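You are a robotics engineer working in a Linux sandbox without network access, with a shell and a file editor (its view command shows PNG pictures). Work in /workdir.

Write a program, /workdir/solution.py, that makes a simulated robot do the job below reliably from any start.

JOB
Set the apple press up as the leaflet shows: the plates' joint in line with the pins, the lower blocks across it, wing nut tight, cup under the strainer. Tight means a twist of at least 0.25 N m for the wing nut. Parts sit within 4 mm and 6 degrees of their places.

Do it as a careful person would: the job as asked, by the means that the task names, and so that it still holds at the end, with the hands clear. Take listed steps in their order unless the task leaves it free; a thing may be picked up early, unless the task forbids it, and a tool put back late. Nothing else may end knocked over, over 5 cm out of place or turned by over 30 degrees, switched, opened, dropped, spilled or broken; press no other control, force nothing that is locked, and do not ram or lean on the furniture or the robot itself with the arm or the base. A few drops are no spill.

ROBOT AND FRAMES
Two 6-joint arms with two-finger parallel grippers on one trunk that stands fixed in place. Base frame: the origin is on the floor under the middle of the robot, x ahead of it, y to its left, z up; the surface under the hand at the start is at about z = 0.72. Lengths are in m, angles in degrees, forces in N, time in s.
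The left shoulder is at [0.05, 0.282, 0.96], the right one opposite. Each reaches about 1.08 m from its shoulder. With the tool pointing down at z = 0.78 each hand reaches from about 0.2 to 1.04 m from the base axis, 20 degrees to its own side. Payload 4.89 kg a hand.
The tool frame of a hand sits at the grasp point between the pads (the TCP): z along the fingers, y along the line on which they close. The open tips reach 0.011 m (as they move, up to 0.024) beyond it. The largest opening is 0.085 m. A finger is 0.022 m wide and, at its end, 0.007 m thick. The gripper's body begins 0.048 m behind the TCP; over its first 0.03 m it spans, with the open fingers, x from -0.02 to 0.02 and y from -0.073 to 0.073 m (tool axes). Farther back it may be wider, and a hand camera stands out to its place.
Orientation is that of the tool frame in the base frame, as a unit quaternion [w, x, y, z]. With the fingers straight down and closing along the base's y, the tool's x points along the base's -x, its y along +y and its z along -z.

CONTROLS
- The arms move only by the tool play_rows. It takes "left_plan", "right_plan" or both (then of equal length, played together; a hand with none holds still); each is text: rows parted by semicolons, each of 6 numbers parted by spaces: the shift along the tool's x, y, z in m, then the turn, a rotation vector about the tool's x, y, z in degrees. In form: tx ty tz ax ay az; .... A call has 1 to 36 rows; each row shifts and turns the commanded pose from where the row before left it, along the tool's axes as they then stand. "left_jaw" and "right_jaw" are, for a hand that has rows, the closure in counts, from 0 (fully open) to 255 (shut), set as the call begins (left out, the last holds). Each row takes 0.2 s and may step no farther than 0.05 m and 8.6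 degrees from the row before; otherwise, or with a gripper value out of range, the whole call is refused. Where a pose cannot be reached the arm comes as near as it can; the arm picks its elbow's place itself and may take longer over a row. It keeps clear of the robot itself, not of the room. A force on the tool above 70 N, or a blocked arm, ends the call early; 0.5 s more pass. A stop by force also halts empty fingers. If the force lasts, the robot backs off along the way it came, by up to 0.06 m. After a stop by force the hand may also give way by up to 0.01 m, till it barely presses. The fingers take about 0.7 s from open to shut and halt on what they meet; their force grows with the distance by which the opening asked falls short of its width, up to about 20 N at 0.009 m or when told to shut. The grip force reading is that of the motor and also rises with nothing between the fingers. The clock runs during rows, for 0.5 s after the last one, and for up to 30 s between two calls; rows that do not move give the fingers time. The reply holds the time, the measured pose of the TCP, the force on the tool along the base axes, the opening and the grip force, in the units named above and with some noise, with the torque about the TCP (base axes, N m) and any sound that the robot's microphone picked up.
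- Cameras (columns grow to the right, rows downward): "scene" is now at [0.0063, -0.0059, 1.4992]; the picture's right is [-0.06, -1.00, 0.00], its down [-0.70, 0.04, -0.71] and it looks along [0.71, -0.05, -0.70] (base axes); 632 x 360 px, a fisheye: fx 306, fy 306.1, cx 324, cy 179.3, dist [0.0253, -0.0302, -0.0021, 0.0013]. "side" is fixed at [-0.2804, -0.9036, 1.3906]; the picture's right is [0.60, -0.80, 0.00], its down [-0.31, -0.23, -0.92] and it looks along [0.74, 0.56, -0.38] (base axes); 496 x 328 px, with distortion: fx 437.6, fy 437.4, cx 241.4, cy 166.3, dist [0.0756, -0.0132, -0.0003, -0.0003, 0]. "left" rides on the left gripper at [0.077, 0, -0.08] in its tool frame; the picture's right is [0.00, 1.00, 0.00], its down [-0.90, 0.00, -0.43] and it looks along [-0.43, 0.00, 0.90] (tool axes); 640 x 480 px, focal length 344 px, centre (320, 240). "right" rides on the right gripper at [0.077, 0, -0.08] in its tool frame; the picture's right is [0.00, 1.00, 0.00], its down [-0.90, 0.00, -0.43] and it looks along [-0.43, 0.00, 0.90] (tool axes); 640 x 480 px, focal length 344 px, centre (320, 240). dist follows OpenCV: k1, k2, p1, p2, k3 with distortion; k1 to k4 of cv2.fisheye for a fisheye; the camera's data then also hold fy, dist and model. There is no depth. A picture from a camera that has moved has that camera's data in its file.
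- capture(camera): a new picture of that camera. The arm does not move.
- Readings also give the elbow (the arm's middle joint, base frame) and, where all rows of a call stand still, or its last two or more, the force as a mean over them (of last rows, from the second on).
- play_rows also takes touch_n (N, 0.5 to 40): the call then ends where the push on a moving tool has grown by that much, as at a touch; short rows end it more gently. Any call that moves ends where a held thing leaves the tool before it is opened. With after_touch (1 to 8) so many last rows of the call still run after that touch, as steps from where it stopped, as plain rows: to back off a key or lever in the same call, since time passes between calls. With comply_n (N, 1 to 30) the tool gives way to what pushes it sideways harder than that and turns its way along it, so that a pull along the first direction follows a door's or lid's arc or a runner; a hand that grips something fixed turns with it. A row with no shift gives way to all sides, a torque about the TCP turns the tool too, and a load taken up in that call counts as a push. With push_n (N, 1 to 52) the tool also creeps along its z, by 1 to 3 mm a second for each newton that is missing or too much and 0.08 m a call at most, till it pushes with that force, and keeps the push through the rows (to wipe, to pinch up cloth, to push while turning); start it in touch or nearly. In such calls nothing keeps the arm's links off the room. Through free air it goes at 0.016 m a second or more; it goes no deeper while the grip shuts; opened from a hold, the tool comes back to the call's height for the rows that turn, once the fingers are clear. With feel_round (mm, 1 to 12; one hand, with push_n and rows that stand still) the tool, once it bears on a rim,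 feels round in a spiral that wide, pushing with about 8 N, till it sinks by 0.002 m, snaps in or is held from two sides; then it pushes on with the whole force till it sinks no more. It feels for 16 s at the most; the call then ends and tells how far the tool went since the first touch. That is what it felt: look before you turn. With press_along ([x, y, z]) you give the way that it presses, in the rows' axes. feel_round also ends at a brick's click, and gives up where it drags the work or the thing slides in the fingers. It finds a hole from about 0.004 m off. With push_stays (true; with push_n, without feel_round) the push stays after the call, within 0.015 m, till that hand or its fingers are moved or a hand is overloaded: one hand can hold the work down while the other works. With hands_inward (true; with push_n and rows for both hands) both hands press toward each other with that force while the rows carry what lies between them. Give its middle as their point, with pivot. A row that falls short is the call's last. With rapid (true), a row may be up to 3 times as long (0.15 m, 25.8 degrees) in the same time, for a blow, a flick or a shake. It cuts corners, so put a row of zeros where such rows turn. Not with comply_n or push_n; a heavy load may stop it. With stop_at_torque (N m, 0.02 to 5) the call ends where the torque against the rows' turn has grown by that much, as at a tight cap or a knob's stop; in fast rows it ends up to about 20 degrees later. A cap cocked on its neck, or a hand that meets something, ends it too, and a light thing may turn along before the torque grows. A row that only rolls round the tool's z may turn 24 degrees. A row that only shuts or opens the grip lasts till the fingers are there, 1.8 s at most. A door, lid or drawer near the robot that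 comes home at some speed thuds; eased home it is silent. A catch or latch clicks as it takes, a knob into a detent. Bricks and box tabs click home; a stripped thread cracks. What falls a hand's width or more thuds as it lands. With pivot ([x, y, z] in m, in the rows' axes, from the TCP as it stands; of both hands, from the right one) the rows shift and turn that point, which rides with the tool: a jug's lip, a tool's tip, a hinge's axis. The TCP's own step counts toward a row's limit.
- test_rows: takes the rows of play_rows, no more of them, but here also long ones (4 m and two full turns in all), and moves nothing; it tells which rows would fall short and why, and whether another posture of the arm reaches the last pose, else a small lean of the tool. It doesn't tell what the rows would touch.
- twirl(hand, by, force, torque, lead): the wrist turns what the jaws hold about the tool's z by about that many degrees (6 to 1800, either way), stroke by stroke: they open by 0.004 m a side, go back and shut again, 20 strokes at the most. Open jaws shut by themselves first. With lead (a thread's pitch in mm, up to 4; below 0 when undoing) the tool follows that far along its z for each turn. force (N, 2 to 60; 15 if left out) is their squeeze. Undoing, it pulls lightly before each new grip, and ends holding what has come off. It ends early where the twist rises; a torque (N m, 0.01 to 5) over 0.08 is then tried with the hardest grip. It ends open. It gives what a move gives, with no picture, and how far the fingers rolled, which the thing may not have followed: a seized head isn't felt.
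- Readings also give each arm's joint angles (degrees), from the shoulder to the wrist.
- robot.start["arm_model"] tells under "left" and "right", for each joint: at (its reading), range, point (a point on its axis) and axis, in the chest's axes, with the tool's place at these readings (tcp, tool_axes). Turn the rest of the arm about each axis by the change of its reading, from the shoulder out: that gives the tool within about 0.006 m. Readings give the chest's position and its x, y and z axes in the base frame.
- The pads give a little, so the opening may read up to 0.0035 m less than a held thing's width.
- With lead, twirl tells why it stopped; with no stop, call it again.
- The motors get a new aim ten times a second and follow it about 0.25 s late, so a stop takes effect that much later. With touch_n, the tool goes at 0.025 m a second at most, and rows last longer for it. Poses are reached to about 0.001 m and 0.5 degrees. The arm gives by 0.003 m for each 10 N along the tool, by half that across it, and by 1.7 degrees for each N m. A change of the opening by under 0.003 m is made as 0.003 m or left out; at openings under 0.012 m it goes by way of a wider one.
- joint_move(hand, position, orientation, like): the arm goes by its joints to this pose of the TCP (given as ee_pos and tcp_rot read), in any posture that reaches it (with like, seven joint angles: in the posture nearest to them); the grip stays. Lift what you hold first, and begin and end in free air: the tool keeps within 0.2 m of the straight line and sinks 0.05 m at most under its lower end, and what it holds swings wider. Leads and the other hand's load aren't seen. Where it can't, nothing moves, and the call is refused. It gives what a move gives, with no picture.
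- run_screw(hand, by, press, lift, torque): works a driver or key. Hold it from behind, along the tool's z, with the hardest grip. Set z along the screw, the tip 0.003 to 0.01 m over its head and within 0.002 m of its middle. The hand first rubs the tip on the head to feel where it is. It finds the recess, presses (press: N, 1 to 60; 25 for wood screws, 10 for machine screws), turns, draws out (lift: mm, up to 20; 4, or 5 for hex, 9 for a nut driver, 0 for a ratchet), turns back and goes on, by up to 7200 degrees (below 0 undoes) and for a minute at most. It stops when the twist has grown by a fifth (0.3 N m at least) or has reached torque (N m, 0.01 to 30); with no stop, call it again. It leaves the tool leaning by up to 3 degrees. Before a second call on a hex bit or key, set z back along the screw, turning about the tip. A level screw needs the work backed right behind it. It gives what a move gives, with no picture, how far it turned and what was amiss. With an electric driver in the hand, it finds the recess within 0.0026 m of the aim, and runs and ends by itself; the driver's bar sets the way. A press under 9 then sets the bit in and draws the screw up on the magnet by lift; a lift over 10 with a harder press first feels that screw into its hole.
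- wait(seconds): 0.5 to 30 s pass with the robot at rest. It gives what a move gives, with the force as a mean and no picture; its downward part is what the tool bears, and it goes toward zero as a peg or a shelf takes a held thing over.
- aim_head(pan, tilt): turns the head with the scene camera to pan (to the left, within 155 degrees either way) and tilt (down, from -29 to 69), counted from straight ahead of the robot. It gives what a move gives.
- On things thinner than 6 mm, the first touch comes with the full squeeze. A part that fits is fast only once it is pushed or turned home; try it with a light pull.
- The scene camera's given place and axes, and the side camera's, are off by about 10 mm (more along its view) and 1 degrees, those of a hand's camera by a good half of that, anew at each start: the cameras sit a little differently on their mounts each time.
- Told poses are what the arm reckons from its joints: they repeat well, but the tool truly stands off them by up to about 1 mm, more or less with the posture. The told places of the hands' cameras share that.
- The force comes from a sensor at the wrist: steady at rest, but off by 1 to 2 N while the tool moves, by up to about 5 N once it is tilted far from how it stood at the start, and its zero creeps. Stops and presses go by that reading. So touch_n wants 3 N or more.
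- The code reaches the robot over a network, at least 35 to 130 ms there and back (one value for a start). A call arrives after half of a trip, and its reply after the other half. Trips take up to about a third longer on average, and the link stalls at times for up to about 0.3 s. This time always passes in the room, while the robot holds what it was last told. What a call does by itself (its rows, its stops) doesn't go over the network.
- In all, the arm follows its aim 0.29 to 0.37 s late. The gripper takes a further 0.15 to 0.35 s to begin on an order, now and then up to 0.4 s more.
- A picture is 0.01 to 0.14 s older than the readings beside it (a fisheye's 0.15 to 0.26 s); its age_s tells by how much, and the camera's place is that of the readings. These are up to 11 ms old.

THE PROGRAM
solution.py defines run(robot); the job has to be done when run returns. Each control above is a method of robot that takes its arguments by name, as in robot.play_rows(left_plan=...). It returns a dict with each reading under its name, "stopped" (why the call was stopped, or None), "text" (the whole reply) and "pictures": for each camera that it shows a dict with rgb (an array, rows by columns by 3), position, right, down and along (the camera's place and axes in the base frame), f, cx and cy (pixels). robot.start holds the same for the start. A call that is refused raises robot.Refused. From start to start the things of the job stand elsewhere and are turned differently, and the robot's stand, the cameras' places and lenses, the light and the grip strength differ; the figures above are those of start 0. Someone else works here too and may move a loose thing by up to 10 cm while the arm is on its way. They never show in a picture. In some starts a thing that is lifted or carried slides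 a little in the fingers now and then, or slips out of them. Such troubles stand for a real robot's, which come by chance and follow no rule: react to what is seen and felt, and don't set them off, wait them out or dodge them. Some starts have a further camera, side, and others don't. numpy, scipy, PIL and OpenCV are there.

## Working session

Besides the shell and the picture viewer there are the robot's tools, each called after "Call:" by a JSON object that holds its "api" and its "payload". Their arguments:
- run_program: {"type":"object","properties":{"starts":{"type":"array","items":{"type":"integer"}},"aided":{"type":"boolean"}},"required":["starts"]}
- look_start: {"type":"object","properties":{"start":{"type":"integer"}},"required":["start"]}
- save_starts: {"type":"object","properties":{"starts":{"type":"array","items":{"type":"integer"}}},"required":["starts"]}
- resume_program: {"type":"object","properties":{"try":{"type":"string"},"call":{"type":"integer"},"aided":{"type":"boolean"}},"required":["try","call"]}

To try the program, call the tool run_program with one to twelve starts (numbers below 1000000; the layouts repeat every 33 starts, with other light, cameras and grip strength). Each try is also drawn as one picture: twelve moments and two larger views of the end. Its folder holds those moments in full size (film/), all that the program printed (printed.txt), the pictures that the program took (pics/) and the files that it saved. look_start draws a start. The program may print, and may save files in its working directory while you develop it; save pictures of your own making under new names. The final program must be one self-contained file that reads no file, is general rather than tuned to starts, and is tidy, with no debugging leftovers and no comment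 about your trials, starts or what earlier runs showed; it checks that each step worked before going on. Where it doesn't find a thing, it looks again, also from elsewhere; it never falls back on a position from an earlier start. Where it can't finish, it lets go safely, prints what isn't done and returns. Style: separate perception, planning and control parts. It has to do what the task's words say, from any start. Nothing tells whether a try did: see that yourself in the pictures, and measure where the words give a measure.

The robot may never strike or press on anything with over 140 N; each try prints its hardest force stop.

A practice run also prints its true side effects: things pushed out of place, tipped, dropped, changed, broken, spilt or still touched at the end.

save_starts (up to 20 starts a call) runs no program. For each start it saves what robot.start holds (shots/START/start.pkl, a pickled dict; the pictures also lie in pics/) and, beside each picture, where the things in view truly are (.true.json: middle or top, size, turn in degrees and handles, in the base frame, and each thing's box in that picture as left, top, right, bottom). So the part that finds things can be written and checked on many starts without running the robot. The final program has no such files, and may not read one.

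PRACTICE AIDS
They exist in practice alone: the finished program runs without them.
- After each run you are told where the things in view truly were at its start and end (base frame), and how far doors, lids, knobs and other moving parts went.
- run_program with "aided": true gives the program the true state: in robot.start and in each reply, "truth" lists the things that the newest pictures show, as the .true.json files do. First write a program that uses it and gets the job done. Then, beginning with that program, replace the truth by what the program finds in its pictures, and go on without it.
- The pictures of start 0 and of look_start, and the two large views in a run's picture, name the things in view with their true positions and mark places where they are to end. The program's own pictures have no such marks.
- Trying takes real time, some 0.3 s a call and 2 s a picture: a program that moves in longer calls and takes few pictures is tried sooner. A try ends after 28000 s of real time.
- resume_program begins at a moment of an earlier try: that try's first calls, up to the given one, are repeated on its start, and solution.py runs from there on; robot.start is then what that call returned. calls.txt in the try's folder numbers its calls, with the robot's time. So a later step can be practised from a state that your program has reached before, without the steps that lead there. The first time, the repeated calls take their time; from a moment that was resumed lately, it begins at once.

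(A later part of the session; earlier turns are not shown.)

```bash
cd /workdir; ls; wc -l src/*; cat build.py
```

```text
__pycache__
ba.py
build.py
dev.py
lib0.py
lib1.py
mv.py
pics
recorder.py
runs
shots
solution.py
src
start0
tmp
   252 src/a_geometry.py
   121 src/b_models.py
   209 src/c_edges.py
   149 src/d_search.py
   395 src/e_scene.py
   210 src/f_reach.py
   547 src/g_plans.py
   150 src/h_control.py
   178 src/i_scout.py
   239 src/j_handling.py
    83 src/k_job.py
  2533 total
"""python build.py [final] : concatenates src into solution.py, with the recorder unless final"""
import glob,sys
src='\n\n'.join(open(f).read().rstrip('\n')+'\n' for f in sorted(glob.glob('/workdir/src/*.py')))
if 'final' not in sys.argv: src+='\n\n'+open('/workdir/recorder.py').read()+''.join(f'\n_{a}' for a in sys.argv[1:])+'\n'
open('/workdir/solution.py','w').write(src)
compile(src,'solution.py','exec'); print(len(src.splitlines()),'lines')
```

```bash
cd /workdir; cat src/k_job.py
```

```text
# =============================================================================
# The job
# =============================================================================

PATIENCE = 14  # how many attempts in a row may bring the job no further


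class Job:
    """Follows the leaflet's steps, and after a mishap goes on from what is then found."""

    def __init__(self, scout):
        self.scout, self.scene, self.planner, self.handler = scout, scout.scene, scout.planner, Handler(scout)
        self.nut = next(part for part in self.scene.parts if part.kind == "nut")
        self.tight = False

    def empty(self, seats):
        return [seat for seat in seats if all(part.seat is not seat for part in self.scene.parts)]

    def undone(self):
        """What remains to be done, in words."""
        seats = [f"{seat.name} is not in place" for step in STEPS for seat in self.empty(step)]
        return seats + ([] if self.tight else ["the wing nut is not tight"])

    def work(self):
        least, stalled = len(self.undone()), 0
        while self.undone() and stalled < PATIENCE:
            try:
                self.advance()
            except Mishap as mishap:
                print(f"Trying again: {mishap}.")
            least, stalled = (len(self.undone()), 0) if len(self.undone()) < least else (least, stalled + 1)

    def advance(self):
        """Does the next thing: finds a part, tightens the nut, or brings a part to its seat or nearer to it."""
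        if self.nut.seat and not self.tight:
            self.handler.tighten(self.nut)
            self.tight = True
            return
        seats = next(filter(None, map(self.empty, STEPS)))
        if self.find(seats):
            return
        parts = self.scene.loose(seats[0].kind)
        if not parts:
            raise Hopeless(f"no {seats[0].kind} was found")
        parts = [part for part in parts if part.fallen] or parts
        if plan := self.planner.next_carry(parts, seats):
            self.handler.transfer(plan, seats)
        else:
            self.handler.drag(parts[0])

    def find(self, seats):
        """Looks for the missing parts, hardest for one that some seats need. Returns whether that changed what sits."""
        scene, kind, before = self.scene, seats[0].kind, self.undone()
        for part in scene.missing():
            while part.at is None and part.searches < (3 if part.kind == kind and not scene.loose(kind) else 1):
                views = self.scout.search(part, [scene.press @ seat.at for seat in seats if part.kind == kind])
                if part.fallen:
                    scene.check_stack(views)
        for part in scene.loose(kind):
            fitting = [seat for seat in self.empty(seats) if not seat.stroke and seat.miss(scene.press, part.at) < SNUG]
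            part.seat = next(iter(fitting), None)
        return self.undone() != before

    def stand_clear(self):
        for arm in self.scout.arms:
            with suppress(Mishap):
                if arm.holding:
                    self.handler.let_go(arm)
                self.scout.park(arm)


def run(robot):
    job = None
    try:
        job = Job(Scout(Link(robot)))
        job.scout.take_stock()
        job.work()
    except Exception as trouble:
        print(f"Giving up: {trouble}.")
    if job is not None:
        job.stand_clear()
    undone = ["nothing has been set up"] if job is None else job.undone()
    print(f"Not done: {'; '.join(undone)}." if undone else "The press is set up.")
```

```bash
cd /workdir; python build.py; cat src/j_handling.py src/h_control.py
```

```text
2666 lines
# =============================================================================
# Control: handling the parts
# =============================================================================

TIGHT = 0.45  # N m, well over what counts as tight
FAINT = 0.2  # a fit with less support shows nothing
SNUG = 0.7  # the share of the job's tolerance within which a part is left alone
PROBES = 0.0011 * np.array([(0, 0), (0, -1), (1, 0), (-1, 0), (0, 1), (1, -1), (-1, -1), (1, 1), (-1, 1)])


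class Handler:
    """Takes, places and turns the parts."""

    def __init__(self, scout):
        self.scout, self.scene, self.planner = scout, scout.scene, scout.planner

    def transfer(self, plan, seats):
        """Carries out a plan. Whatever happens, the hand ends up empty and off the table."""
        arm, part = plan.arm, plan.part
        self.take(plan)
        try:
            arm.move([shifted(arm.aim, z=LIFT)], step=0.015)
            self.bring(plan, seats if plan.seat.final else [plan.seat])
        except Mishap:
            if arm.holding:
                with suppress(Mishap):
                    self.bring(plan, self.planner.landings(arm, part.kind))
            raise
        finally:
            if part.at is None:
                part.lose(arm.tool[:3, 3])
                self.let_go(arm)

    def take(self, plan):
        """Grips a part, and notes how it lies in the hand."""
        arm, part = plan.arm, plan.part
        self.scout.go(arm, shifted(plan.source @ plan.hold.tool, z=HOVER), plan.hold.gap)
        self.scout.recheck(arm, part)
        if not self.planner.still_free(plan):
            raise Mishap(f"something has been put beside the {part.kind}")
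        grasp = variant_like(part.at, plan.source, PERIODS.get(part.kind, 0)) @ plan.hold.tool
        part.lose()
        arm.move([shifted(grasp, z=0.045)])
        arm.correct(shifted(grasp, z=0.04))
        arm.feel([grasp])
        off = (inverse(arm.tool) @ grasp)[:3, 3]
        if length(off) > 0.0025 or not arm.grip(plan.hold.width):
            self.scene.refuted.append((part.kind, plan.source))
            arm.set_gap(max(plan.hold.gap, arm.gap + RELEASE))
            arm.move([shifted(arm.aim, z=HOVER)], step=0.02)
            raise Mishap(f"the {part.kind} was not in the fingers")
        plan.held = plan.gripped = pose(off * (1, 0, 1)) @ inverse(plan.hold.tool)

    def let_go(self, arm):
        """Empties a hand and raises it. What is still in the fingers is first lowered till it rests on something."""
        arm.holding = 0.0
        arm.link.rest()
        if arm.gap > 0.002 and arm.read("grip_force") > 10:
            arm.feel([at_height(arm.aim, self.scene.floor + 0.015)], step=0.005)
        arm.set_gap(arm.gap + RELEASE)
        arm.feel([shifted(arm.aim, z=max(self.scene.floor + 0.12 - arm.aim[2, 3], 0.02))], 8, 0.01)

    def bring(self, plan, seats):
        """Sets a held part on one of some seats. Where it does not go in, it is tried a little to each side."""
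        arm, kind = plan.arm, plan.part.kind
        if plan.seat not in seats and not self.planner.reroute(plan, seats):
            raise Mishap(f"there is no place for the {kind}")
        for tries, probe in enumerate(PROBES):
            self.approach(plan)
            seen = self.inspect(plan, closely=tries > 0 or kind == "pin")
            if seen.support > FAINT:
                plan.held = inverse(arm.tool) @ seen.at @ pose((*probe, 0))
            if (seen.support <= FAINT and plan.seat.final) or not self.planner.reroute(plan, seats):
                raise Mishap(f"the {kind} has shifted too far in the fingers")
            self.approach(plan)
            if self.lower(plan):
                return self.leave(plan)
        raise Mishap(f"{plan.seat.name} does not go in")

    def inspect(self, plan, closely):
        """Looks how a part lies in the fingers. Where it matters or the part has slid, the other hand looks too."""
        arm, kind, views = plan.arm, plan.part.kind, [plan.arm.look()]
        seen = sight_held(views, kind, plan.gripped, plan.hold.contact, self.scene.bodies())
        if plan.seat.final and (closely or seen.moved):
            try:
                views += self.scout.second_view(arm.partner, views[0], (SHAPES[kind], arm.tool @ plan.gripped))
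            finally:
                self.scout.park(arm.partner)
        return sight_held(views, kind, plan.gripped, plan.hold.contact, self.scene.bodies()) if views[1:] else seen

    def approach(self, plan):
        """Takes a held part to the start of its way."""
        arm, entry = plan.arm, plan.route(self.scene.press)[0]
        near = length((entry - arm.aim)[:3, 3]) < 0.02 and length(turn_of(inverse(arm.aim) @ entry)) < 20
        path = [entry] if near else self.planner.travel(arm, arm.aim, entry, arm.gap, plan.part, plan.held)
        if path is None:
            raise Mishap(f"there is no way on with the {plan.part.kind}")
        arm.move(path)

    def lower(self, plan):
        """Feels a held part along its way onto its seat. Returns whether it got there; if not, the hand backs out."""
        arm, seat, seated = plan.arm, plan.seat, False
        *way, end = plan.route(self.scene.press)
        below, passed = shifted(end, z=0 if seat.slack else -0.004), way[:1]
        try:
            arm.correct(way[0])
            for station in way[1:]:
                if arm.feel([station]):
                    break
                passed.append(station)
            else:
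                arm.correct(way[-1])
                arm.feel([below], step=0.002)
            seated = length((arm.tool - end)[:3, 3]) < seat.leeway and (not seat.stroke or self.engage(plan))
            if seated and seat.threaded and arm.tool[2, 3] > end[2, 3] + 0.003:
                arm.feel([below], 12, 0.002)
        finally:
            if not seated:
                arm.move(passed[::-1], step=0.01)
        return seated

    def engage(self, plan):
        """Starts the held nut on its thread. Returns whether it withstands a light pull."""
        arm, tool = plan.arm, inverse(plan.held)
        start = shifted(plan.goal, z=arm.tool[2, 3] - (plan.goal @ tool)[2, 3] - 0.001)
        arm.play([start @ upright(yaw=-angle) @ tool for angle in np.linspace(0, plan.seat.stroke, 11)])
        turned, height = arm.aim, arm.tool[2, 3]
        arm.play([shifted(turned, z=0.003)] * 4)
        holds = arm.tool[2, 3] - height < 0.0012
        arm.play([shifted(turned, z=0.001)] * 2 if holds else arm.rows_through([shifted(turned, z=0.01)], 0.005))
        return holds

    def leave(self, plan):
        """Lets go of a part, looks how it sits, and sets it right if it is a little off."""
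        part, seat, press = plan.part, plan.seat, self.scene.press
        self.release(plan)
        for _ in range(2):
            if seat.final and not seat.threaded and SNUG < seat.miss(press, part.at) < 2.6 and lean_of(part.at) < 6:
                self.adjust(plan)
                self.release(plan)
        if seat.final and seat.miss(press, part.at) > 1:
            part.fell_from = part.at[:3, 3]
            raise Mishap(f"{seat.name} does not sit as it should")
        part.seat, part.fell_from = seat if seat.final else None, None
        if lean_of(part.at) > 20:
            part.lose(part.at[:3, 3])

    def release(self, plan):
        """Opens the hand and draws back. Notes the pose at which the part is then seen, or else was felt."""
        arm, part, seat, press = plan.arm, plan.part, plan.seat, self.scene.press
        arm.set_gap(arm.gap + RELEASE)
        arm.move(plan.way_out(press, arm.aim), step=0.015)
        part.at = felt = plan.goal @ upright(yaw=-seat.stroke)
        if seat.stroke:
            return
        views, context = [arm.look()], self.scene.bodies(part)
        sighted = sight_threaded if seat.threaded else sight_resting
        seen = sighted(views, part.kind, felt, context)
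        if seat.final and (seen.support <= FAINT or seat.miss(press, seen.at) > (1 if seat.threaded else 0.9 * SNUG)):
            views += self.scout.second_view(arm, views[0], part.body, part)
            seen = sighted(views, part.kind, felt, context)
        if seen.support > FAINT:
            part.at = seen.at
            return
        part.lose(felt[:3, 3])
        self.scout.search(part, [felt])
        if part.at is None:
            part.at = felt
        elif not (seat.final and seat.miss(press, part.at) < 1):
            raise Mishap(f"the {part.kind} has not stayed where it was put")

    def adjust(self, plan):
        """Takes a part once more where it rests, and shifts it onto its seat."""
        arm, part, end = plan.arm, plan.part, plan.route(self.scene.press)[-1]
        off = variant_like(part.at, plan.goal, plan.seat.period) @ inverse(plan.goal)
        way_in = [off @ tool for tool in (*plan.way_out(self.scene.press, end)[::-1], end)]
        self.scout.go(arm, way_in[0], plan.hold.width + RELEASE)
        part.lose()
        if not arm.feel(way_in[1:]) and arm.grip(plan.hold.width):
            arm.feel([shifted(arm.aim, z=0.003), shifted(end, z=0.003)], 8, 0.002)
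            arm.feel([shifted(arm.aim, z=-0.007)], step=0.002)

    def drag(self, part):
        """Presses on a part with shut fingers and drags it to where a hand can take it."""
        found = self.planner.drag(part)
        if found is None:
            part.lose()
            raise Mishap(f"there is no way to take the {part.kind}")
        arm, tool, way = found
        self.scout.go(arm, shifted(tool, z=HOVER), 0.0)
        self.scout.recheck(arm, part)
        part.lose()
        arm.correct(shifted(tool, z=HOVER))
        if arm.feel([shifted(tool, z=-0.012)], step=0.002) and arm.tool[2, 3] < tool[2, 3] + 0.005:
            pressed = shifted(arm.aim, z=-0.003)
            arm.feel([pressed, shifted(pressed, *way)], 25)
            part.last = part.last + way
        arm.move([shifted(arm.aim, z=HOVER)], step=0.015)

    def tighten(self, nut):
        """Cranks the nut down by its wings with shut fingers, and makes sure that it is home and tight."""
        scene, arms = self.scene, sorted(self.scout.arms, key=lambda arm: apart(arm.aim, nut.at))
        crank = next(filter(None, (self.planner.crank(arm, nut) for arm in arms)), None)
        if crank is None:
            raise Mishap("no arm can go round the nut")
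        arm = crank.arm
        self.scout.go(arm, crank.tool(0, 0.045), 0.0)
        arm.set_gap(0.0)
        if arm.feel([crank.tool(0)]):
            arm.move([crank.tool(0, 0.045)], step=0.015)
            nut.at = nut.at @ upright(yaw=60)
            raise Mishap("the fingers met the nut from above")
        turned, tight = 0.0, False
        while not tight and turned < crank.travel + 720:
            if arm.play([crank.tool(turned + angle) for angle in range(20, 241, 20)], touch_n=7):
                turned, tight = self.wrench(crank, turned + 120 + wrapped(crank.turn(arm.tool) - turned - 120))
            else:
                turned += 240
        arm.move([crank.tool(turned - 25)], step=0.005)
        arm.move([crank.tool(turned - 25, 0.06)], step=0.015)
        if not tight:
            nut.lose(nut.at[:3, 3])
            raise Mishap("the nut turns without end")
        nut.at = crank.nut_at(turned)
        if nut.at[2, 3] > scene.floor + NUT_HOME + 0.0035:
            raise Mishap("the nut has jammed before it is home")

    @staticmethod
    def wrench(crank, turned):
        """Turns on in small steps from where the nut resists. Returns how far it came, and whether the nut is tight."""
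        arm = crank.arm
        arm.play([crank.tool(turned - 10)] * 5)
        slack = arm.twist(crank.centre)
        for _ in range(24):
            turned += 5
            arm.play([crank.tool(turned)] * 4)
            if arm.twist(crank.centre) - slack > TIGHT:
                return turned, True
        return turned, False
# =============================================================================
# Control: the arms
# =============================================================================

BUMP = 15  # N, more than a hand bears in free air


class Mishap(Exception):
    """Something did not go as planned; the step may be tried again."""


class Slipped(Mishap):
    """The held part has left the fingers."""


class Hopeless(Exception):
    """Trying again would not help."""


class Link:
    """The robot with its latest readings."""

    def __init__(self, robot):
        self.robot, self.reading = robot, robot.start
        self.arms = [Arm(self, hand) for hand in ("left", "right")]
        self.head = Lens()

    def call(self, name, **arguments):
        try:
            self.reading = getattr(self.robot, name)(**arguments)
        except self.robot.Refused as refusal:
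            raise Mishap(f"{name} was refused: {refusal}") from refusal
        return self.reading["stopped"]

    def rest(self, seconds=0.5):
        self.call("wait", seconds=seconds)

    def picture(self, camera):
        return self.robot.capture(camera=camera)["pictures"][camera]

    def overview(self):
        return View(self.picture("scene"), self.head)


def row_between(a, b):
    step = inverse(a) @ b
    return " ".join(f"{value:.5f}" for value in (*step[:3, 3], *turn_of(step)))


class Arm:
    """One arm with its gripper and camera."""

    def __init__(self, link, hand):
        self.link, self.hand, self.lens = link, hand, Lens()
        self.kinematics = Kinematics(link.reading["arm_model"][hand], link.reading["chest position"])
        self.aim = self.tool  # the commanded pose
        self.holding = 0.0  # the width of what is in the fingers

    @property
    def partner(self):
        return next(arm for arm in self.link.arms if arm is not self)

    def read(self, name):
        return np.array(self.link.reading[f"{self.hand}_{name}"])

    @property
    def tool(self):
        rotation = Rotation.from_quat(np.roll(self.read("tcp_rot"), -1)).as_matrix()
        return self.lens.drift @ pose(self.read("ee_pos"), rotation)

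    @property
    def gap(self):
        return float(self.read("finger_gap"))

    def twist(self, centre):
        """The moment on the resting tool about an upright axis."""
        lever, force = self.tool[:2, 3] - centre, self.read("mean force")
        return float(lever[0] * force[1] - lever[1] * force[0] + self.read("wrist_torque")[2])

    def play(self, poses, gap=None, **options):
        """Plays one row to each pose. Returns whether a touch ended it."""
        if gap is not None:
            options[f"{self.hand}_jaw"] = int(np.clip(round((WIDEST - gap) / 0.000333), 0, 255))
        for first in range(0, len(poses), 36):
            some = poses[first:first + 36]
            options[f"{self.hand}_plan"] = "; ".join(map(row_between, [self.aim, *some], some))
            stopped = self.link.call("play_rows", **options)
            self.aim = self.tool if stopped or "push_n" in options else some[-1]
            if self.holding and (self.gap < self.holding - 0.007 or "left the tool" in (stopped or "")):
                self.holding = 0.0
                raise Slipped("the part has slipped out of the fingers")
            if stopped and "touch_n" not in options and "push_n" not in options:
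                raise Mishap(stopped)
            if stopped:
                return True
        return False

    def rows_through(self, poses, step):
        rows = []
        for a, b in zip([self.aim, *poses], poses):
            count = int(max(length(b[:3, 3] - a[:3, 3]) / step, length(turn_of(inverse(a) @ b)) / 8)) + 1
            rows += [blend(a, b, (k + 1) / count) for k in range(count)]
        return rows

    def move(self, poses, gap=None, step=0.04):
        """Moves through free air, and makes sure that it has arrived. It backs away from anything that it meets."""
        rows = [self.aim, *self.rows_through(poses, step)]
        self.play(rows[1:], gap)
        for tolerance in (0.002, 0.004):
            off = inverse(self.tool) @ poses[-1]
            if length(off[:3, 3]) < tolerance and length(turn_of(off)) < 2:
                return
            if length(self.read("force")) > BUMP:
                self.play(rows[-2::-1][:3])
                raise Mishap(f"the {self.hand} hand has met something")
            self.correct(poses[-1])
        raise Mishap(f"the {self.hand} arm fell short")

    def correct(self, target):
        """Lets the arm settle, then takes out what it stands off a pose."""
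        self.link.rest()
        self.aim = self.tool
        self.play(self.rows_through([target], 0.02))

    def feel(self, poses, force=5.0, step=0.004):
        """Moves slowly till the end or a touch. Returns whether it touched."""
        return self.play(self.rows_through(poses, step), touch_n=force)

    def set_gap(self, gap):
        self.holding, gap = 0.0, min(gap, WIDEST)
        for _ in range(3):
            self.play([self.aim] * 2, gap)
            if self.gap > gap - 0.002 and self.gap < gap + 0.003:
                return

    def grip(self, width):
        """Shuts the jaws. Returns whether something of that width is in them."""
        for _ in range(3):
            with suppress(Mishap):
                self.play([self.aim] * 3, 0.0)
            if self.read("grip_force") > 10:
                break
        self.holding = width if abs(self.gap - width) < 0.004 else 0.0
        return bool(self.holding)

    def look(self):
        self.link.rest()
        return View(self.link.picture(self.hand), self.lens, self.gap)
```

Call:
{"api": "run_program", "payload": {"starts": [45,46,47,48,49,50,51,52,53,54,55,56], "aided": true}}

```text
start 45: the program ran to its end; ended at 997 s after 461 calls; force stops 0; side effects: none; picture: runs/031_start45/film.png
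truly, at the start (base frame, m): basket pin middle [0.714, 0.361, 0.757], turned -114.0 degrees; basket pin middle [0.758, 0.341, 0.757], turned -114.0 degrees; half plate middle [1.069, 0.226, 0.736], turned -52.0 degrees; half plate middle [0.62, 0.107, 0.736], turned -113.0 degrees; oak block middle [0.735, -0.426, 0.731], turned -67.0 degrees; oak block middle [0.703, -0.314, 0.731], turned 15.0 degrees; oak block middle [0.709, -0.522, 0.731], turned -2.0 degrees; oak block middle [0.865, -0.5, 0.731], turned 98.0 degrees; iron pressure disc middle [0.989, 0.4, 0.729], turned 22.0 degrees; brass washer middle [0.686, -0.226, 0.724], turned 1.0 degrees; little strainer middle [0.821, -0.289, 0.73], turned -164.0 degrees; green enamel cup middle [0.944, -0.318, 0.744], turned 48.0 degrees; wing nut middle [0.941, -0.436, 0.735], turned -172.0 degrees
truly, at the end (base frame, m): basket pin middle [0.837, -0.091, 0.858], turned -129.0 degrees; basket pin middle [0.837, 0.081, 0.858], turned 172.0 degrees; half plate middle [0.871, -0.005, 0.881], turned -92.0 degrees; half plate middle [0.805, -0.004, 0.881], turned 90.0 degrees; oak block middle [0.805, -0.005, 0.912], turned 90.0 degrees; oak block middle [0.838, 0.029, 0.89], turned 0.0 degrees; oak block middle [0.837, -0.037, 0.89], turned 0.0 degrees; oak block middle [0.87, -0.004, 0.912], turned -90.0 degrees; iron pressure disc middle [0.838, -0.005, 0.932], turned -9.0 degrees; brass washer middle [0.837, -0.005, 0.945], turned 45.0 degrees; little strainer middle [0.836, -0.147, 0.799], turned -119.0 degrees; green enamel cup middle [0.837, -0.146, 0.756], turned 78.0 degrees; wing nut middle [0.837, -0.005, 0.965], turned -141.0 degrees
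[461] The press is set up.

start 46: the program ran to its end; ended at 928 s after 437 calls; force stops 0; side effects: none; picture: runs/031_start46/film.png
truly, at the start (base frame, m): basket pin middle [0.622, 0.385, 0.757], turned -112.0 degrees; basket pin middle [0.666, 0.368, 0.757], turned -112.0 degrees; half plate middle [0.986, 0.252, 0.736], turned -24.0 degrees; half plate middle [0.797, 0.41, 0.736], turned -7.0 degrees; oak block middle [0.785, -0.404, 0.731], turned 78.0 degrees; oak block middle [0.85, -0.535, 0.731], turned -14.0 degrees; oak block middle [0.636, 0.004, 0.731], turned 50.0 degrees; oak block middle [0.963, -0.386, 0.731], turned -124.0 degrees; iron pressure disc middle [0.834, 0.221, 0.729], turned -111.0 degrees; brass washer middle [0.75, -0.264, 0.724], turned -177.0 degrees; little strainer middle [0.67, -0.473, 0.73], turned 33.0 degrees; green enamel cup middle [0.878, -0.26, 0.744], turned 58.0 degrees; wing nut middle [0.653, 0.125, 0.735], turned 177.0 degrees; pin holder middle [0.644, 0.376, 0.737], turned -22.0 degrees
truly, at the end (base frame, m): basket pin middle [0.837, -0.041, 0.858], turned -111.0 degrees; basket pin middle [0.837, 0.131, 0.858], turned 142.0 degrees; half plate middle [0.869, 0.045, 0.881], turned -90.0 degrees; half plate middle [0.806, 0.045, 0.881], turned 90.0 degrees; oak block middle [0.87, 0.045, 0.912], turned 91.0 degrees; oak block middle [0.838, 0.013, 0.89], turned 0.0 degrees; oak block middle [0.838, 0.078, 0.89], turned 0.0 degrees; oak block middle [0.805, 0.045, 0.912], turned -90.0 degrees; iron pressure disc middle [0.837, 0.045, 0.932], turned -67.0 degrees; brass washer middle [0.837, 0.045, 0.945], turned -118.0 degrees; little strainer middle [0.838, -0.097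, 0.799], turned 137.0 degrees; green enamel cup middle [0.837, -0.098, 0.756], turned 88.0 degrees; wing nut middle [0.837, 0.045, 0.965], turned 170.0 degrees
[437] The press is set up.

start 47: the program ran to its end; ended at 1108 s after 491 calls; force stops 0; side effects: none; picture: runs/031_start47/film.png
truly, at the start (base frame, m): basket pin middle [0.629, 0.269, 0.757], turned -112.0 degrees; basket pin middle [0.674, 0.25, 0.757], turned -112.0 degrees; half plate middle [0.956, 0.008, 0.736], turned 97.0 degrees; half plate middle [0.627, 0.125, 0.736], turned 125.0 degrees; oak block middle [0.819, -0.412, 0.731], turned -164.0 degrees; oak block middle [0.69, -0.63, 0.731], turned 26.0 degrees; oak block middle [0.514, -0.41, 0.731], turned 53.0 degrees; oak block middle [0.891, -0.585, 0.731], turned -47.0 degrees; iron pressure disc middle [0.835, 0.243, 0.729], turned -150.0 degrees; brass washer middle [0.601, -0.366, 0.724], turned -53.0 degrees; little strainer middle [0.603, -0.503, 0.73], turned -126.0 degrees; green enamel cup middle [0.543, -0.223, 0.744], turned -40.0 degrees; wing nut middle [0.601, -0.044, 0.735], turned -69.0 degrees; pin holder middle [0.652, 0.26, 0.737], turned -22.0 degrees
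truly, at the end (base frame, m): basket pin middle [0.737, -0.192, 0.858], turned -44.0 degrees; basket pin middle [0.737, -0.019, 0.858], turned 158.0 degrees; half plate middle [0.77, -0.104, 0.881], turned -90.0 degrees; half plate middle [0.704, -0.105, 0.881], turned 90.0 degrees; oak block middle [0.738, -0.137, 0.89], turned 180.0 degrees; oak block middle [0.769, -0.104, 0.912], turned 90.0 degrees; oak block middle [0.704, -0.103, 0.912], turned 90.0 degrees; oak block middle [0.737, -0.072, 0.89], turned 0.0 degrees; iron pressure disc middle [0.737, -0.105, 0.932], turned -172.0 degrees; brass washer middle [0.737, -0.105, 0.945], turned -23.0 degrees; little strainer middle [0.737, -0.248, 0.799], turned -7.0 degrees; green enamel cup middle [0.737, -0.247, 0.756], turned 37.0 degrees; wing nut middle [0.737, -0.105, 0.965], turned -32.0 degrees
[185] Trying again: the part has slipped out of the fingers.
[491] The press is set up.

start 48: the program ran to its end; ended at 963 s after 437 calls; force stops 0; side effects: none; picture: runs/031_start48/film.png
truly, at the start (base frame, m): basket pin middle [0.497, 0.184, 0.757], turned -97.0 degrees; basket pin middle [0.545, 0.178, 0.757], turned -97.0 degrees; half plate middle [0.673, 0.082, 0.736], turned -1.0 degrees; half plate middle [0.768, 0.174, 0.736], turned 179.0 degrees; oak block middle [0.575, -0.545, 0.731], turned 80.0 degrees; oak block middle [0.701, -0.712, 0.731], turned -48.0 degrees; oak block middle [0.649, -0.377, 0.731], turned -32.0 degrees; oak block middle [0.481, -0.507, 0.731], turned 121.0 degrees; iron pressure disc middle [0.757, 0.355, 0.729], turned -94.0 degrees; brass washer middle [0.441, -0.592, 0.724], turned 72.0 degrees; little strainer middle [0.507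, -0.323, 0.73], turned 29.0 degrees; green enamel cup middle [0.499, -0.147, 0.744], turned -77.0 degrees; wing nut middle [0.654, -0.504, 0.735], turned -41.0 degrees; pin holder middle [0.521, 0.181, 0.737], turned -7.0 degrees
truly, at the end (base frame, m): basket pin middle [0.687, -0.191, 0.858], turned -137.0 degrees; basket pin middle [0.687, -0.019, 0.858], turned 172.0 degrees; half plate middle [0.655, -0.105, 0.881], turned 90.0 degrees; half plate middle [0.72, -0.106, 0.881], turned -90.0 degrees; oak block middle [0.72, -0.104, 0.912], turned 90.0 degrees; oak block middle [0.687, -0.138, 0.89], turned 0.0 degrees; oak block middle [0.686, -0.071, 0.89], turned 0.0 degrees; oak block middle [0.655, -0.105, 0.912], turned -90.0 degrees; iron pressure disc middle [0.687, -0.105, 0.932], turned -125.0 degrees; brass washer middle [0.686, -0.105, 0.945], turned 161.0 degrees; little strainer middle [0.687, -0.247, 0.799], turned 75.0 degrees; green enamel cup middle [0.687, -0.247, 0.756], turned -2.0 degrees; wing nut middle [0.687, -0.105, 0.965], turned 22.0 degrees
[437] The press is set up.

start 49: the program ran to its end; ended at 1204 s after 508 calls; force stops 0; side effects: none; picture: runs/031_start49/film.png
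truly, at the start (base frame, m): basket pin middle [0.659, 0.387, 0.757], turned -101.0 degrees; basket pin middle [0.706, 0.378, 0.757], turned -101.0 degrees; half plate middle [0.489, 0.165, 0.736], turned 2.0 degrees; half plate middle [0.901, 0.39, 0.736], turned -169.0 degrees; oak block middle [0.509, -0.475, 0.731], turned 79.0 degrees; oak block middle [0.637, -0.376, 0.731], turned 23.0 degrees; oak block middle [0.598, -0.213, 0.731], turned 133.0 degrees; oak block middle [0.589, -0.505, 0.731], turned 132.0 degrees; iron pressure disc middle [0.821, 0.236, 0.729], turned -105.0 degrees; brass washer middle [0.669, -0.476, 0.724], turned -62.0 degrees; little strainer middle [0.79, -0.296, 0.73], turned 8.0 degrees; green enamel cup middle [0.512, -0.355, 0.744], turned 18.0 degrees; wing nut middle [0.836, -0.066, 0.735], turned -136.0 degrees; pin holder middle [0.683, 0.383, 0.737], turned -11.0 degrees
truly, at the end (base frame, m): basket pin middle [0.687, 0.131, 0.858], turned 142.0 degrees; basket pin middle [0.687, -0.041, 0.858], turned -160.0 degrees; half plate middle [0.655, 0.045, 0.881], turned 90.0 degrees; half plate middle [0.72, 0.045, 0.881], turned -90.0 degrees; oak block middle [0.72, 0.046, 0.912], turned 90.0 degrees; oak block middle [0.688, 0.079, 0.89], turned 0.0 degrees; oak block middle [0.653, 0.045, 0.912], turned -90.0 degrees; oak block middle [0.687, 0.013, 0.89], turned -180.0 degrees; iron pressure disc middle [0.688, 0.045, 0.932], turned -75.0 degrees; brass washer middle [0.687, 0.046, 0.945], turned -8.0 degrees; little strainer middle [0.686, -0.098, 0.799], turned 50.0 degrees; green enamel cup middle [0.688, -0.097, 0.756], turned -153.0 degrees; wing nut middle [0.687, 0.045, 0.965], turned -151.0 degrees
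[311] Trying again: the disc was not in the fingers.
[421] Trying again: the part has slipped out of the fingers.
[469] Trying again: the part has slipped out of the fingers.
[508] The press is set up.

start 50: the program ran to its end; ended at 886 s after 417 calls; force stops 0; side effects: none; picture: runs/031_start50/film.png
truly, at the start (base frame, m): basket pin middle [0.678, 0.404, 0.757], turned -84.0 degrees; basket pin middle [0.726, 0.409, 0.757], turned -84.0 degrees; half plate middle [0.828, 0.249, 0.736], turned -61.0 degrees; half plate middle [0.905, 0.427, 0.736], turned -81.0 degrees; oak block middle [0.654, -0.258, 0.731], turned -91.0 degrees; oak block middle [0.554, -0.351, 0.731], turned 107.0 degrees; oak block middle [0.714, -0.263, 0.731], turned -80.0 degrees; oak block middle [0.589, -0.128, 0.731], turned 49.0 degrees; iron pressure disc middle [0.984, 0.144, 0.729], turned -112.0 degrees; brass washer middle [0.769, -0.33, 0.724], turned -89.0 degrees; little strainer middle [0.867, -0.522, 0.73], turned 125.0 degrees; green enamel cup middle [0.816, -0.256, 0.744], turned -87.0 degrees; wing nut middle [0.883, -0.317, 0.735], turned 0.0 degrees; pin holder middle [0.702, 0.406, 0.737], turned 6.0 degrees
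truly, at the end (base frame, m): basket pin middle [0.787, 0.131, 0.858], turned 150.0 degrees; basket pin middle [0.787, -0.041, 0.858], turned -156.0 degrees; half plate middle [0.755, 0.045, 0.881], turned 90.0 degrees; half plate middle [0.819, 0.044, 0.881], turned -90.0 degrees; oak block middle [0.786, 0.013, 0.89], turned -1.0 degrees; oak block middle [0.787, 0.078, 0.89], turned 180.0 degrees; oak block middle [0.82, 0.046, 0.912], turned -90.0 degrees; oak block middle [0.754, 0.046, 0.912], turned 90.0 degrees; iron pressure disc middle [0.787, 0.045, 0.932], turned -98.0 degrees; brass washer middle [0.787, 0.046, 0.945], turned -59.0 degrees; little strainer middle [0.787, -0.097, 0.799], turned 169.0 degrees; green enamel cup middle [0.787, -0.096, 0.756], turned -58.0 degrees; wing nut middle [0.787, 0.045, 0.965], turned 33.0 degrees
[417] The press is set up.

start 51: the program ran to its end; ended at 1176 s after 530 calls; force stops 0; side effects: none; picture: runs/031_start51/film.png
truly, at the start (base frame, m): basket pin middle [0.652, 0.268, 0.757], turned -73.0 degrees; basket pin middle [0.698, 0.282, 0.757], turned -73.0 degrees; half plate middle [0.628, 0.031, 0.736], turned 81.0 degrees; half plate middle [1.043, 0.103, 0.736], turned -102.0 degrees; oak block middle [0.843, -0.439, 0.731], turned 25.0 degrees; oak block middle [0.76, -0.559, 0.731], turned -48.0 degrees; oak block middle [0.939, -0.472, 0.731], turned 109.0 degrees; oak block middle [0.674, -0.374, 0.731], turned -97.0 degrees; iron pressure disc middle [0.776, 0.135, 0.729], turned 33.0 degrees; brass washer middle [0.631, -0.286, 0.724], turned 53.0 degrees; little strainer middle [0.828, -0.314, 0.73], turned 6.0 degrees; green enamel cup middle [0.922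, -0.319, 0.744], turned 3.0 degrees; wing nut middle [0.75, -0.642, 0.735], turned -1.0 degrees; pin holder middle [0.675, 0.275, 0.737], turned 17.0 degrees
truly, at the end (base frame, m): half plate middle [0.804, -0.054, 0.881], turned 92.0 degrees; half plate middle [0.87, -0.055, 0.881], turned -90.0 degrees; oak block middle [0.836, -0.087, 0.89], turned 0.0 degrees; oak block middle [0.835, -0.021, 0.89], turned 0.0 degrees; oak block middle [0.804, -0.055, 0.912], turned -90.0 degrees; oak block middle [0.869, -0.054, 0.912], turned -90.0 degrees; iron pressure disc middle [0.838, -0.055, 0.932], turned -22.0 degrees; brass washer middle [0.837, -0.055, 0.945], turned 53.0 degrees; little strainer middle [0.836, -0.197, 0.799], turned 51.0 degrees; green enamel cup middle [0.837, -0.197, 0.756], turned 50.0 degrees; wing nut middle [0.837, -0.055, 0.965], turned 33.0 degrees
[227] Trying again: the part has slipped out of the fingers.
[242] Trying again: the block has been moved.
[245] Trying again: the block has been moved.
[530] The press is set up.

start 52: the program ran to its end; ended at 1021 s after 493 calls; force stops 0; side effects: none; picture: runs/031_start52/film.png
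truly, at the start (base frame, m): half plate middle [0.587, -0.026, 0.736], turned 177.0 degrees; half plate middle [0.705, 0.225, 0.736], turned -89.0 degrees; oak block middle [0.662, -0.459, 0.731], turned 18.0 degrees; oak block middle [0.813, -0.61, 0.731], turned 158.0 degrees; oak block middle [0.871, -0.306, 0.731], turned 105.0 degrees; oak block middle [0.965, -0.542, 0.731], turned -126.0 degrees; iron pressure disc middle [1.036, 0.118, 0.729], turned -121.0 degrees; brass washer middle [0.755, -0.373, 0.724], turned 158.0 degrees; little strainer middle [0.943, -0.392, 0.73], turned -75.0 degrees; green enamel cup middle [0.794, -0.52, 0.744], turned -39.0 degrees; wing nut middle [0.855, -0.415, 0.735], turned 161.0 degrees
truly, at the end (base frame, m): basket pin middle [0.837, 0.031, 0.858], turned 139.0 degrees; basket pin middle [0.837, -0.141, 0.858], turned -117.0 degrees; half plate middle [0.806, -0.055, 0.881], turned 90.0 degrees; half plate middle [0.872, -0.055, 0.881], turned -90.0 degrees; oak block middle [0.839, -0.088, 0.89], turned 0.0 degrees; oak block middle [0.804, -0.054, 0.912], turned -90.0 degrees; oak block middle [0.871, -0.054, 0.912], turned 90.0 degrees; oak block middle [0.839, -0.022, 0.89], turned -180.0 degrees; iron pressure disc middle [0.837, -0.054, 0.932], turned -127.0 degrees; brass washer middle [0.838, -0.054, 0.945], turned -156.0 degrees; little strainer middle [0.837, -0.198, 0.799], turned -30.0 degrees; green enamel cup middle [0.838, -0.197, 0.756], turned 22.0 degrees; wing nut middle [0.837, -0.055, 0.965], turned -148.0 degrees
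[159] Trying again: the plate was not in the fingers.
[493] The press is set up.

start 53: the program ran to its end; ended at 2810 s after 814 calls; force stops 0; side effects: none; picture: runs/031_start53/film.png
truly, at the start (base frame, m): basket pin middle [0.544, 0.547, 0.757], turned -114.0 degrees; basket pin middle [0.588, 0.527, 0.757], turned -114.0 degrees; half plate middle [0.94, 0.393, 0.736], turned 40.0 degrees; half plate middle [0.779, 0.483, 0.736], turned 115.0 degrees; oak block middle [0.526, -0.01, 0.731], turned 25.0 degrees; oak block middle [0.698, -0.204, 0.731], turned -124.0 degrees; oak block middle [0.555, 0.099, 0.731], turned -94.0 degrees; oak block middle [0.782, -0.007, 0.731], turned -108.0 degrees; iron pressure disc middle [0.92, 0.537, 0.729], turned -15.0 degrees; brass washer middle [0.898, 0.238, 0.724], turned -118.0 degrees; little strainer middle [0.92, -0.021, 0.73], turned 76.0 degrees; green enamel cup middle [0.82, -0.165, 0.744], turned 73.0 degrees; wing nut middle [0.643, -0.024, 0.735], turned -95.0 degrees; pin holder middle [0.566, 0.537, 0.737], turned -24.0 degrees
truly, at the end (base frame, m): basket pin middle [0.737, 0.159, 0.858], turned 153.0 degrees; basket pin middle [0.737, 0.331, 0.858], turned 139.0 degrees; half plate middle [0.706, 0.245, 0.881], turned 90.0 degrees; half plate middle [0.769, 0.244, 0.881], turned -90.0 degrees; oak block middle [0.738, 0.212, 0.89], turned 0.0 degrees; oak block middle [0.705, 0.245, 0.912], turned -90.0 degrees; oak block middle [0.771, 0.243, 0.912], turned 90.0 degrees; oak block middle [0.739, 0.277, 0.89], turned 180.0 degrees; iron pressure disc middle [0.738, 0.245, 0.932], turned -1.0 degrees; brass washer middle [0.737, 0.245, 0.945], turned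 -156.0 degrees; little strainer middle [0.92, -0.021, 0.73], turned 76.0 degrees; green enamel cup middle [0.82, -0.165, 0.744], turned 73.0 degrees; wing nut middle [0.706, -0.056, 0.736], turned 128.0 degrees; leaflet middle [1.126, 0.004, 0.853], turned -82.0 degrees
[329] Trying again: the part has slipped out of the fingers.
[344] Dragging nut [-22.  78.  24.] [-11.  88. 122.]
[369] Dragging nut [-83. -51.  26.] [ 88. -17.  11.]
[375] Trying again: the nut has been moved.
[404] Dragging nut [-61. -56.  27.] [ 82. -12.   9.]
[412] Trying again: the nut has been moved.
[439] Dragging nut [-64. -56.  23.] [ 81. -14.  12.]
[439] Trying again: there is no way to take the nut.
[469] Dragging nut [-103.  -59.   23.] [88.  5. 24.]
[473] Trying again: the nut has been moved.
[504] Dragging nut [-97. -55.  27.] [ 89. -15.  13.]
[510] Trying again: the nut has been moved.
[537] Dragging nut [-98. -55.  26.] [ 89. -15.  13.]
[543] Trying again: the nut has been moved.
[574] Dragging nut [-108.  -60.   24.] [90.  1. 32.]
[578] Trying again: the nut has been moved.
[603] Dragging nut [-54. -56.  27.] [ 80. -14.  11.]
[607] Trying again: the nut has been moved.
[637] Dragging nut [-63. -56.  26.] [ 82. -12.   9.]
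[645] Trying again: the nut has been moved.
[645] Dragging nut [-19. 106.  22.] [ 41. -89. -68.]
[648] Trying again: the nut has been moved.
[814] Dragging nut [-36.  78.  26.] [ -2. 113. 108.]
[814] Trying again: there is no way to take the nut.
ABORT

start 54: the program ran to its end; ended at 952 s after 444 calls; force stops 0; side effects: none; picture: runs/031_start54/film.png
truly, at the start (base frame, m): basket pin middle [0.536, 0.358, 0.757], turned -87.0 degrees; basket pin middle [0.584, 0.361, 0.757], turned -87.0 degrees; half plate middle [0.499, 0.182, 0.736], turned -81.0 degrees; half plate middle [0.75, 0.338, 0.736], turned -35.0 degrees; oak block middle [0.768, -0.24, 0.731], turned -23.0 degrees; oak block middle [0.75, -0.349, 0.731], turned 114.0 degrees; oak block middle [0.836, -0.006, 0.731], turned 104.0 degrees; oak block middle [0.511, -0.216, 0.731], turned -76.0 degrees; iron pressure disc middle [0.931, 0.406, 0.729], turned 27.0 degrees; brass washer middle [0.48, -0.101, 0.724], turned 103.0 degrees; little strainer middle [0.765, -0.162, 0.73], turned 151.0 degrees; green enamel cup middle [0.65, -0.259, 0.744], turned -172.0 degrees; wing nut middle [0.531, -0.339, 0.735], turned -47.0 degrees; pin holder middle [0.56, 0.359, 0.737], turned 3.0 degrees
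truly, at the end (base frame, m): basket pin middle [0.687, 0.009, 0.858], turned -141.0 degrees; basket pin middle [0.687, 0.181, 0.858], turned -160.0 degrees; half plate middle [0.72, 0.096, 0.881], turned -90.0 degrees; half plate middle [0.655, 0.096, 0.881], turned 90.0 degrees; oak block middle [0.687, 0.062, 0.89], turned 0.0 degrees; oak block middle [0.686, 0.129, 0.89], turned 180.0 degrees; oak block middle [0.654, 0.096, 0.912], turned 90.0 degrees; oak block middle [0.72, 0.096, 0.912], turned -90.0 degrees; iron pressure disc middle [0.687, 0.095, 0.932], turned -22.0 degrees; brass washer middle [0.687, 0.095, 0.945], turned 97.0 degrees; little strainer middle [0.686, -0.046, 0.799], turned -178.0 degrees; green enamel cup middle [0.689, -0.045, 0.756], turned -142.0 degrees; wing nut middle [0.687, 0.095, 0.965], turned 36.0 degrees
[444] The press is set up.

start 55: the program ran to its end; ended at 937 s after 412 calls; force stops 0; side effects: none; picture: runs/031_start55/film.png
truly, at the start (base frame, m): basket pin middle [0.284, 0.78, 0.757], turned -35.0 degrees; basket pin middle [0.312, 0.819, 0.757], turned -35.0 degrees; half plate middle [0.673, 0.762, 0.736], turned 19.0 degrees; half plate middle [0.374, 0.688, 0.736], turned 98.0 degrees; oak block middle [0.982, 0.04, 0.731], turned -77.0 degrees; oak block middle [0.95, 0.369, 0.731], turned 22.0 degrees; oak block middle [0.928, 0.201, 0.731], turned -78.0 degrees; oak block middle [0.572, 0.236, 0.731], turned 55.0 degrees; iron pressure disc middle [0.454, 0.837, 0.729], turned 158.0 degrees; brass washer middle [0.752, 0.562, 0.724], turned -26.0 degrees; little strainer middle [0.687, 0.213, 0.73], turned -79.0 degrees; green enamel cup middle [0.776, 0.292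, 0.744], turned 80.0 degrees; wing nut middle [0.485, 0.367, 0.735], turned 129.0 degrees; pin holder middle [0.298, 0.799, 0.737], turned 55.0 degrees
truly, at the end (base frame, m): half plate middle [0.572, 0.495, 0.881], turned 135.0 degrees; half plate middle [0.618, 0.54, 0.881], turned -45.0 degrees; oak block middle [0.619, 0.54, 0.912], turned -45.0 degrees; oak block middle [0.572, 0.542, 0.89], turned 45.0 degrees; oak block middle [0.572, 0.494, 0.912], turned -45.0 degrees; oak block middle [0.619, 0.495, 0.89], turned 45.0 degrees; iron pressure disc middle [0.595, 0.518, 0.932], turned 158.0 degrees; brass washer middle [0.595, 0.518, 0.945], turned -56.0 degrees; little strainer middle [0.696, 0.417, 0.799], turned -109.0 degrees; green enamel cup middle [0.696, 0.417, 0.756], turned 156.0 degrees; wing nut middle [0.595, 0.518, 0.965], turned -141.0 degrees; pin holder middle [0.298, 0.799, 0.737], turned 55.0 degrees
[412] The press is set up.

start 56: the program ran to its end; ended at 1044 s after 475 calls; force stops 0; side effects: none; picture: runs/031_start56/film.png
truly, at the start (base frame, m): half plate middle [0.568, -0.074, 0.736], turned -137.0 degrees; half plate middle [1.02, 0.135, 0.736], turned 97.0 degrees; oak block middle [0.946, -0.382, 0.731], turned -62.0 degrees; oak block middle [0.568, -0.506, 0.731], turned -118.0 degrees; oak block middle [0.787, -0.27, 0.731], turned -145.0 degrees; oak block middle [0.913, -0.256, 0.731], turned 88.0 degrees; iron pressure disc middle [0.724, 0.21, 0.729], turned -156.0 degrees; brass washer middle [0.874, -0.476, 0.724], turned 10.0 degrees; little strainer middle [0.575, -0.212, 0.73], turned 3.0 degrees; green enamel cup middle [0.783, -0.528, 0.744], turned -114.0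 degrees; wing nut middle [0.708, -0.395, 0.735], turned -44.0 degrees
truly, at the end (base frame, m): basket pin middle [0.787, 0.081, 0.858], turned 156.0 degrees; basket pin middle [0.787, -0.091, 0.858], turned -110.0 degrees; half plate middle [0.755, -0.005, 0.881], turned 90.0 degrees; half plate middle [0.819, -0.005, 0.881], turned -90.0 degrees; oak block middle [0.786, 0.028, 0.89], turned 0.0 degrees; oak block middle [0.82, -0.004, 0.912], turned -90.0 degrees; oak block middle [0.786, -0.038, 0.89], turned -180.0 degrees; oak block middle [0.754, -0.004, 0.912], turned 90.0 degrees; iron pressure disc middle [0.788, -0.005, 0.932], turned -172.0 degrees; brass washer middle [0.788, -0.004, 0.945], turned 71.0 degrees; little strainer middle [0.787, -0.147, 0.799], turned 34.0 degrees; green enamel cup middle [0.786, -0.148, 0.756], turned -53.0 degrees; wing nut middle [0.787, -0.005, 0.965], turned 37.0 degrees
[475] The press is set up.
```

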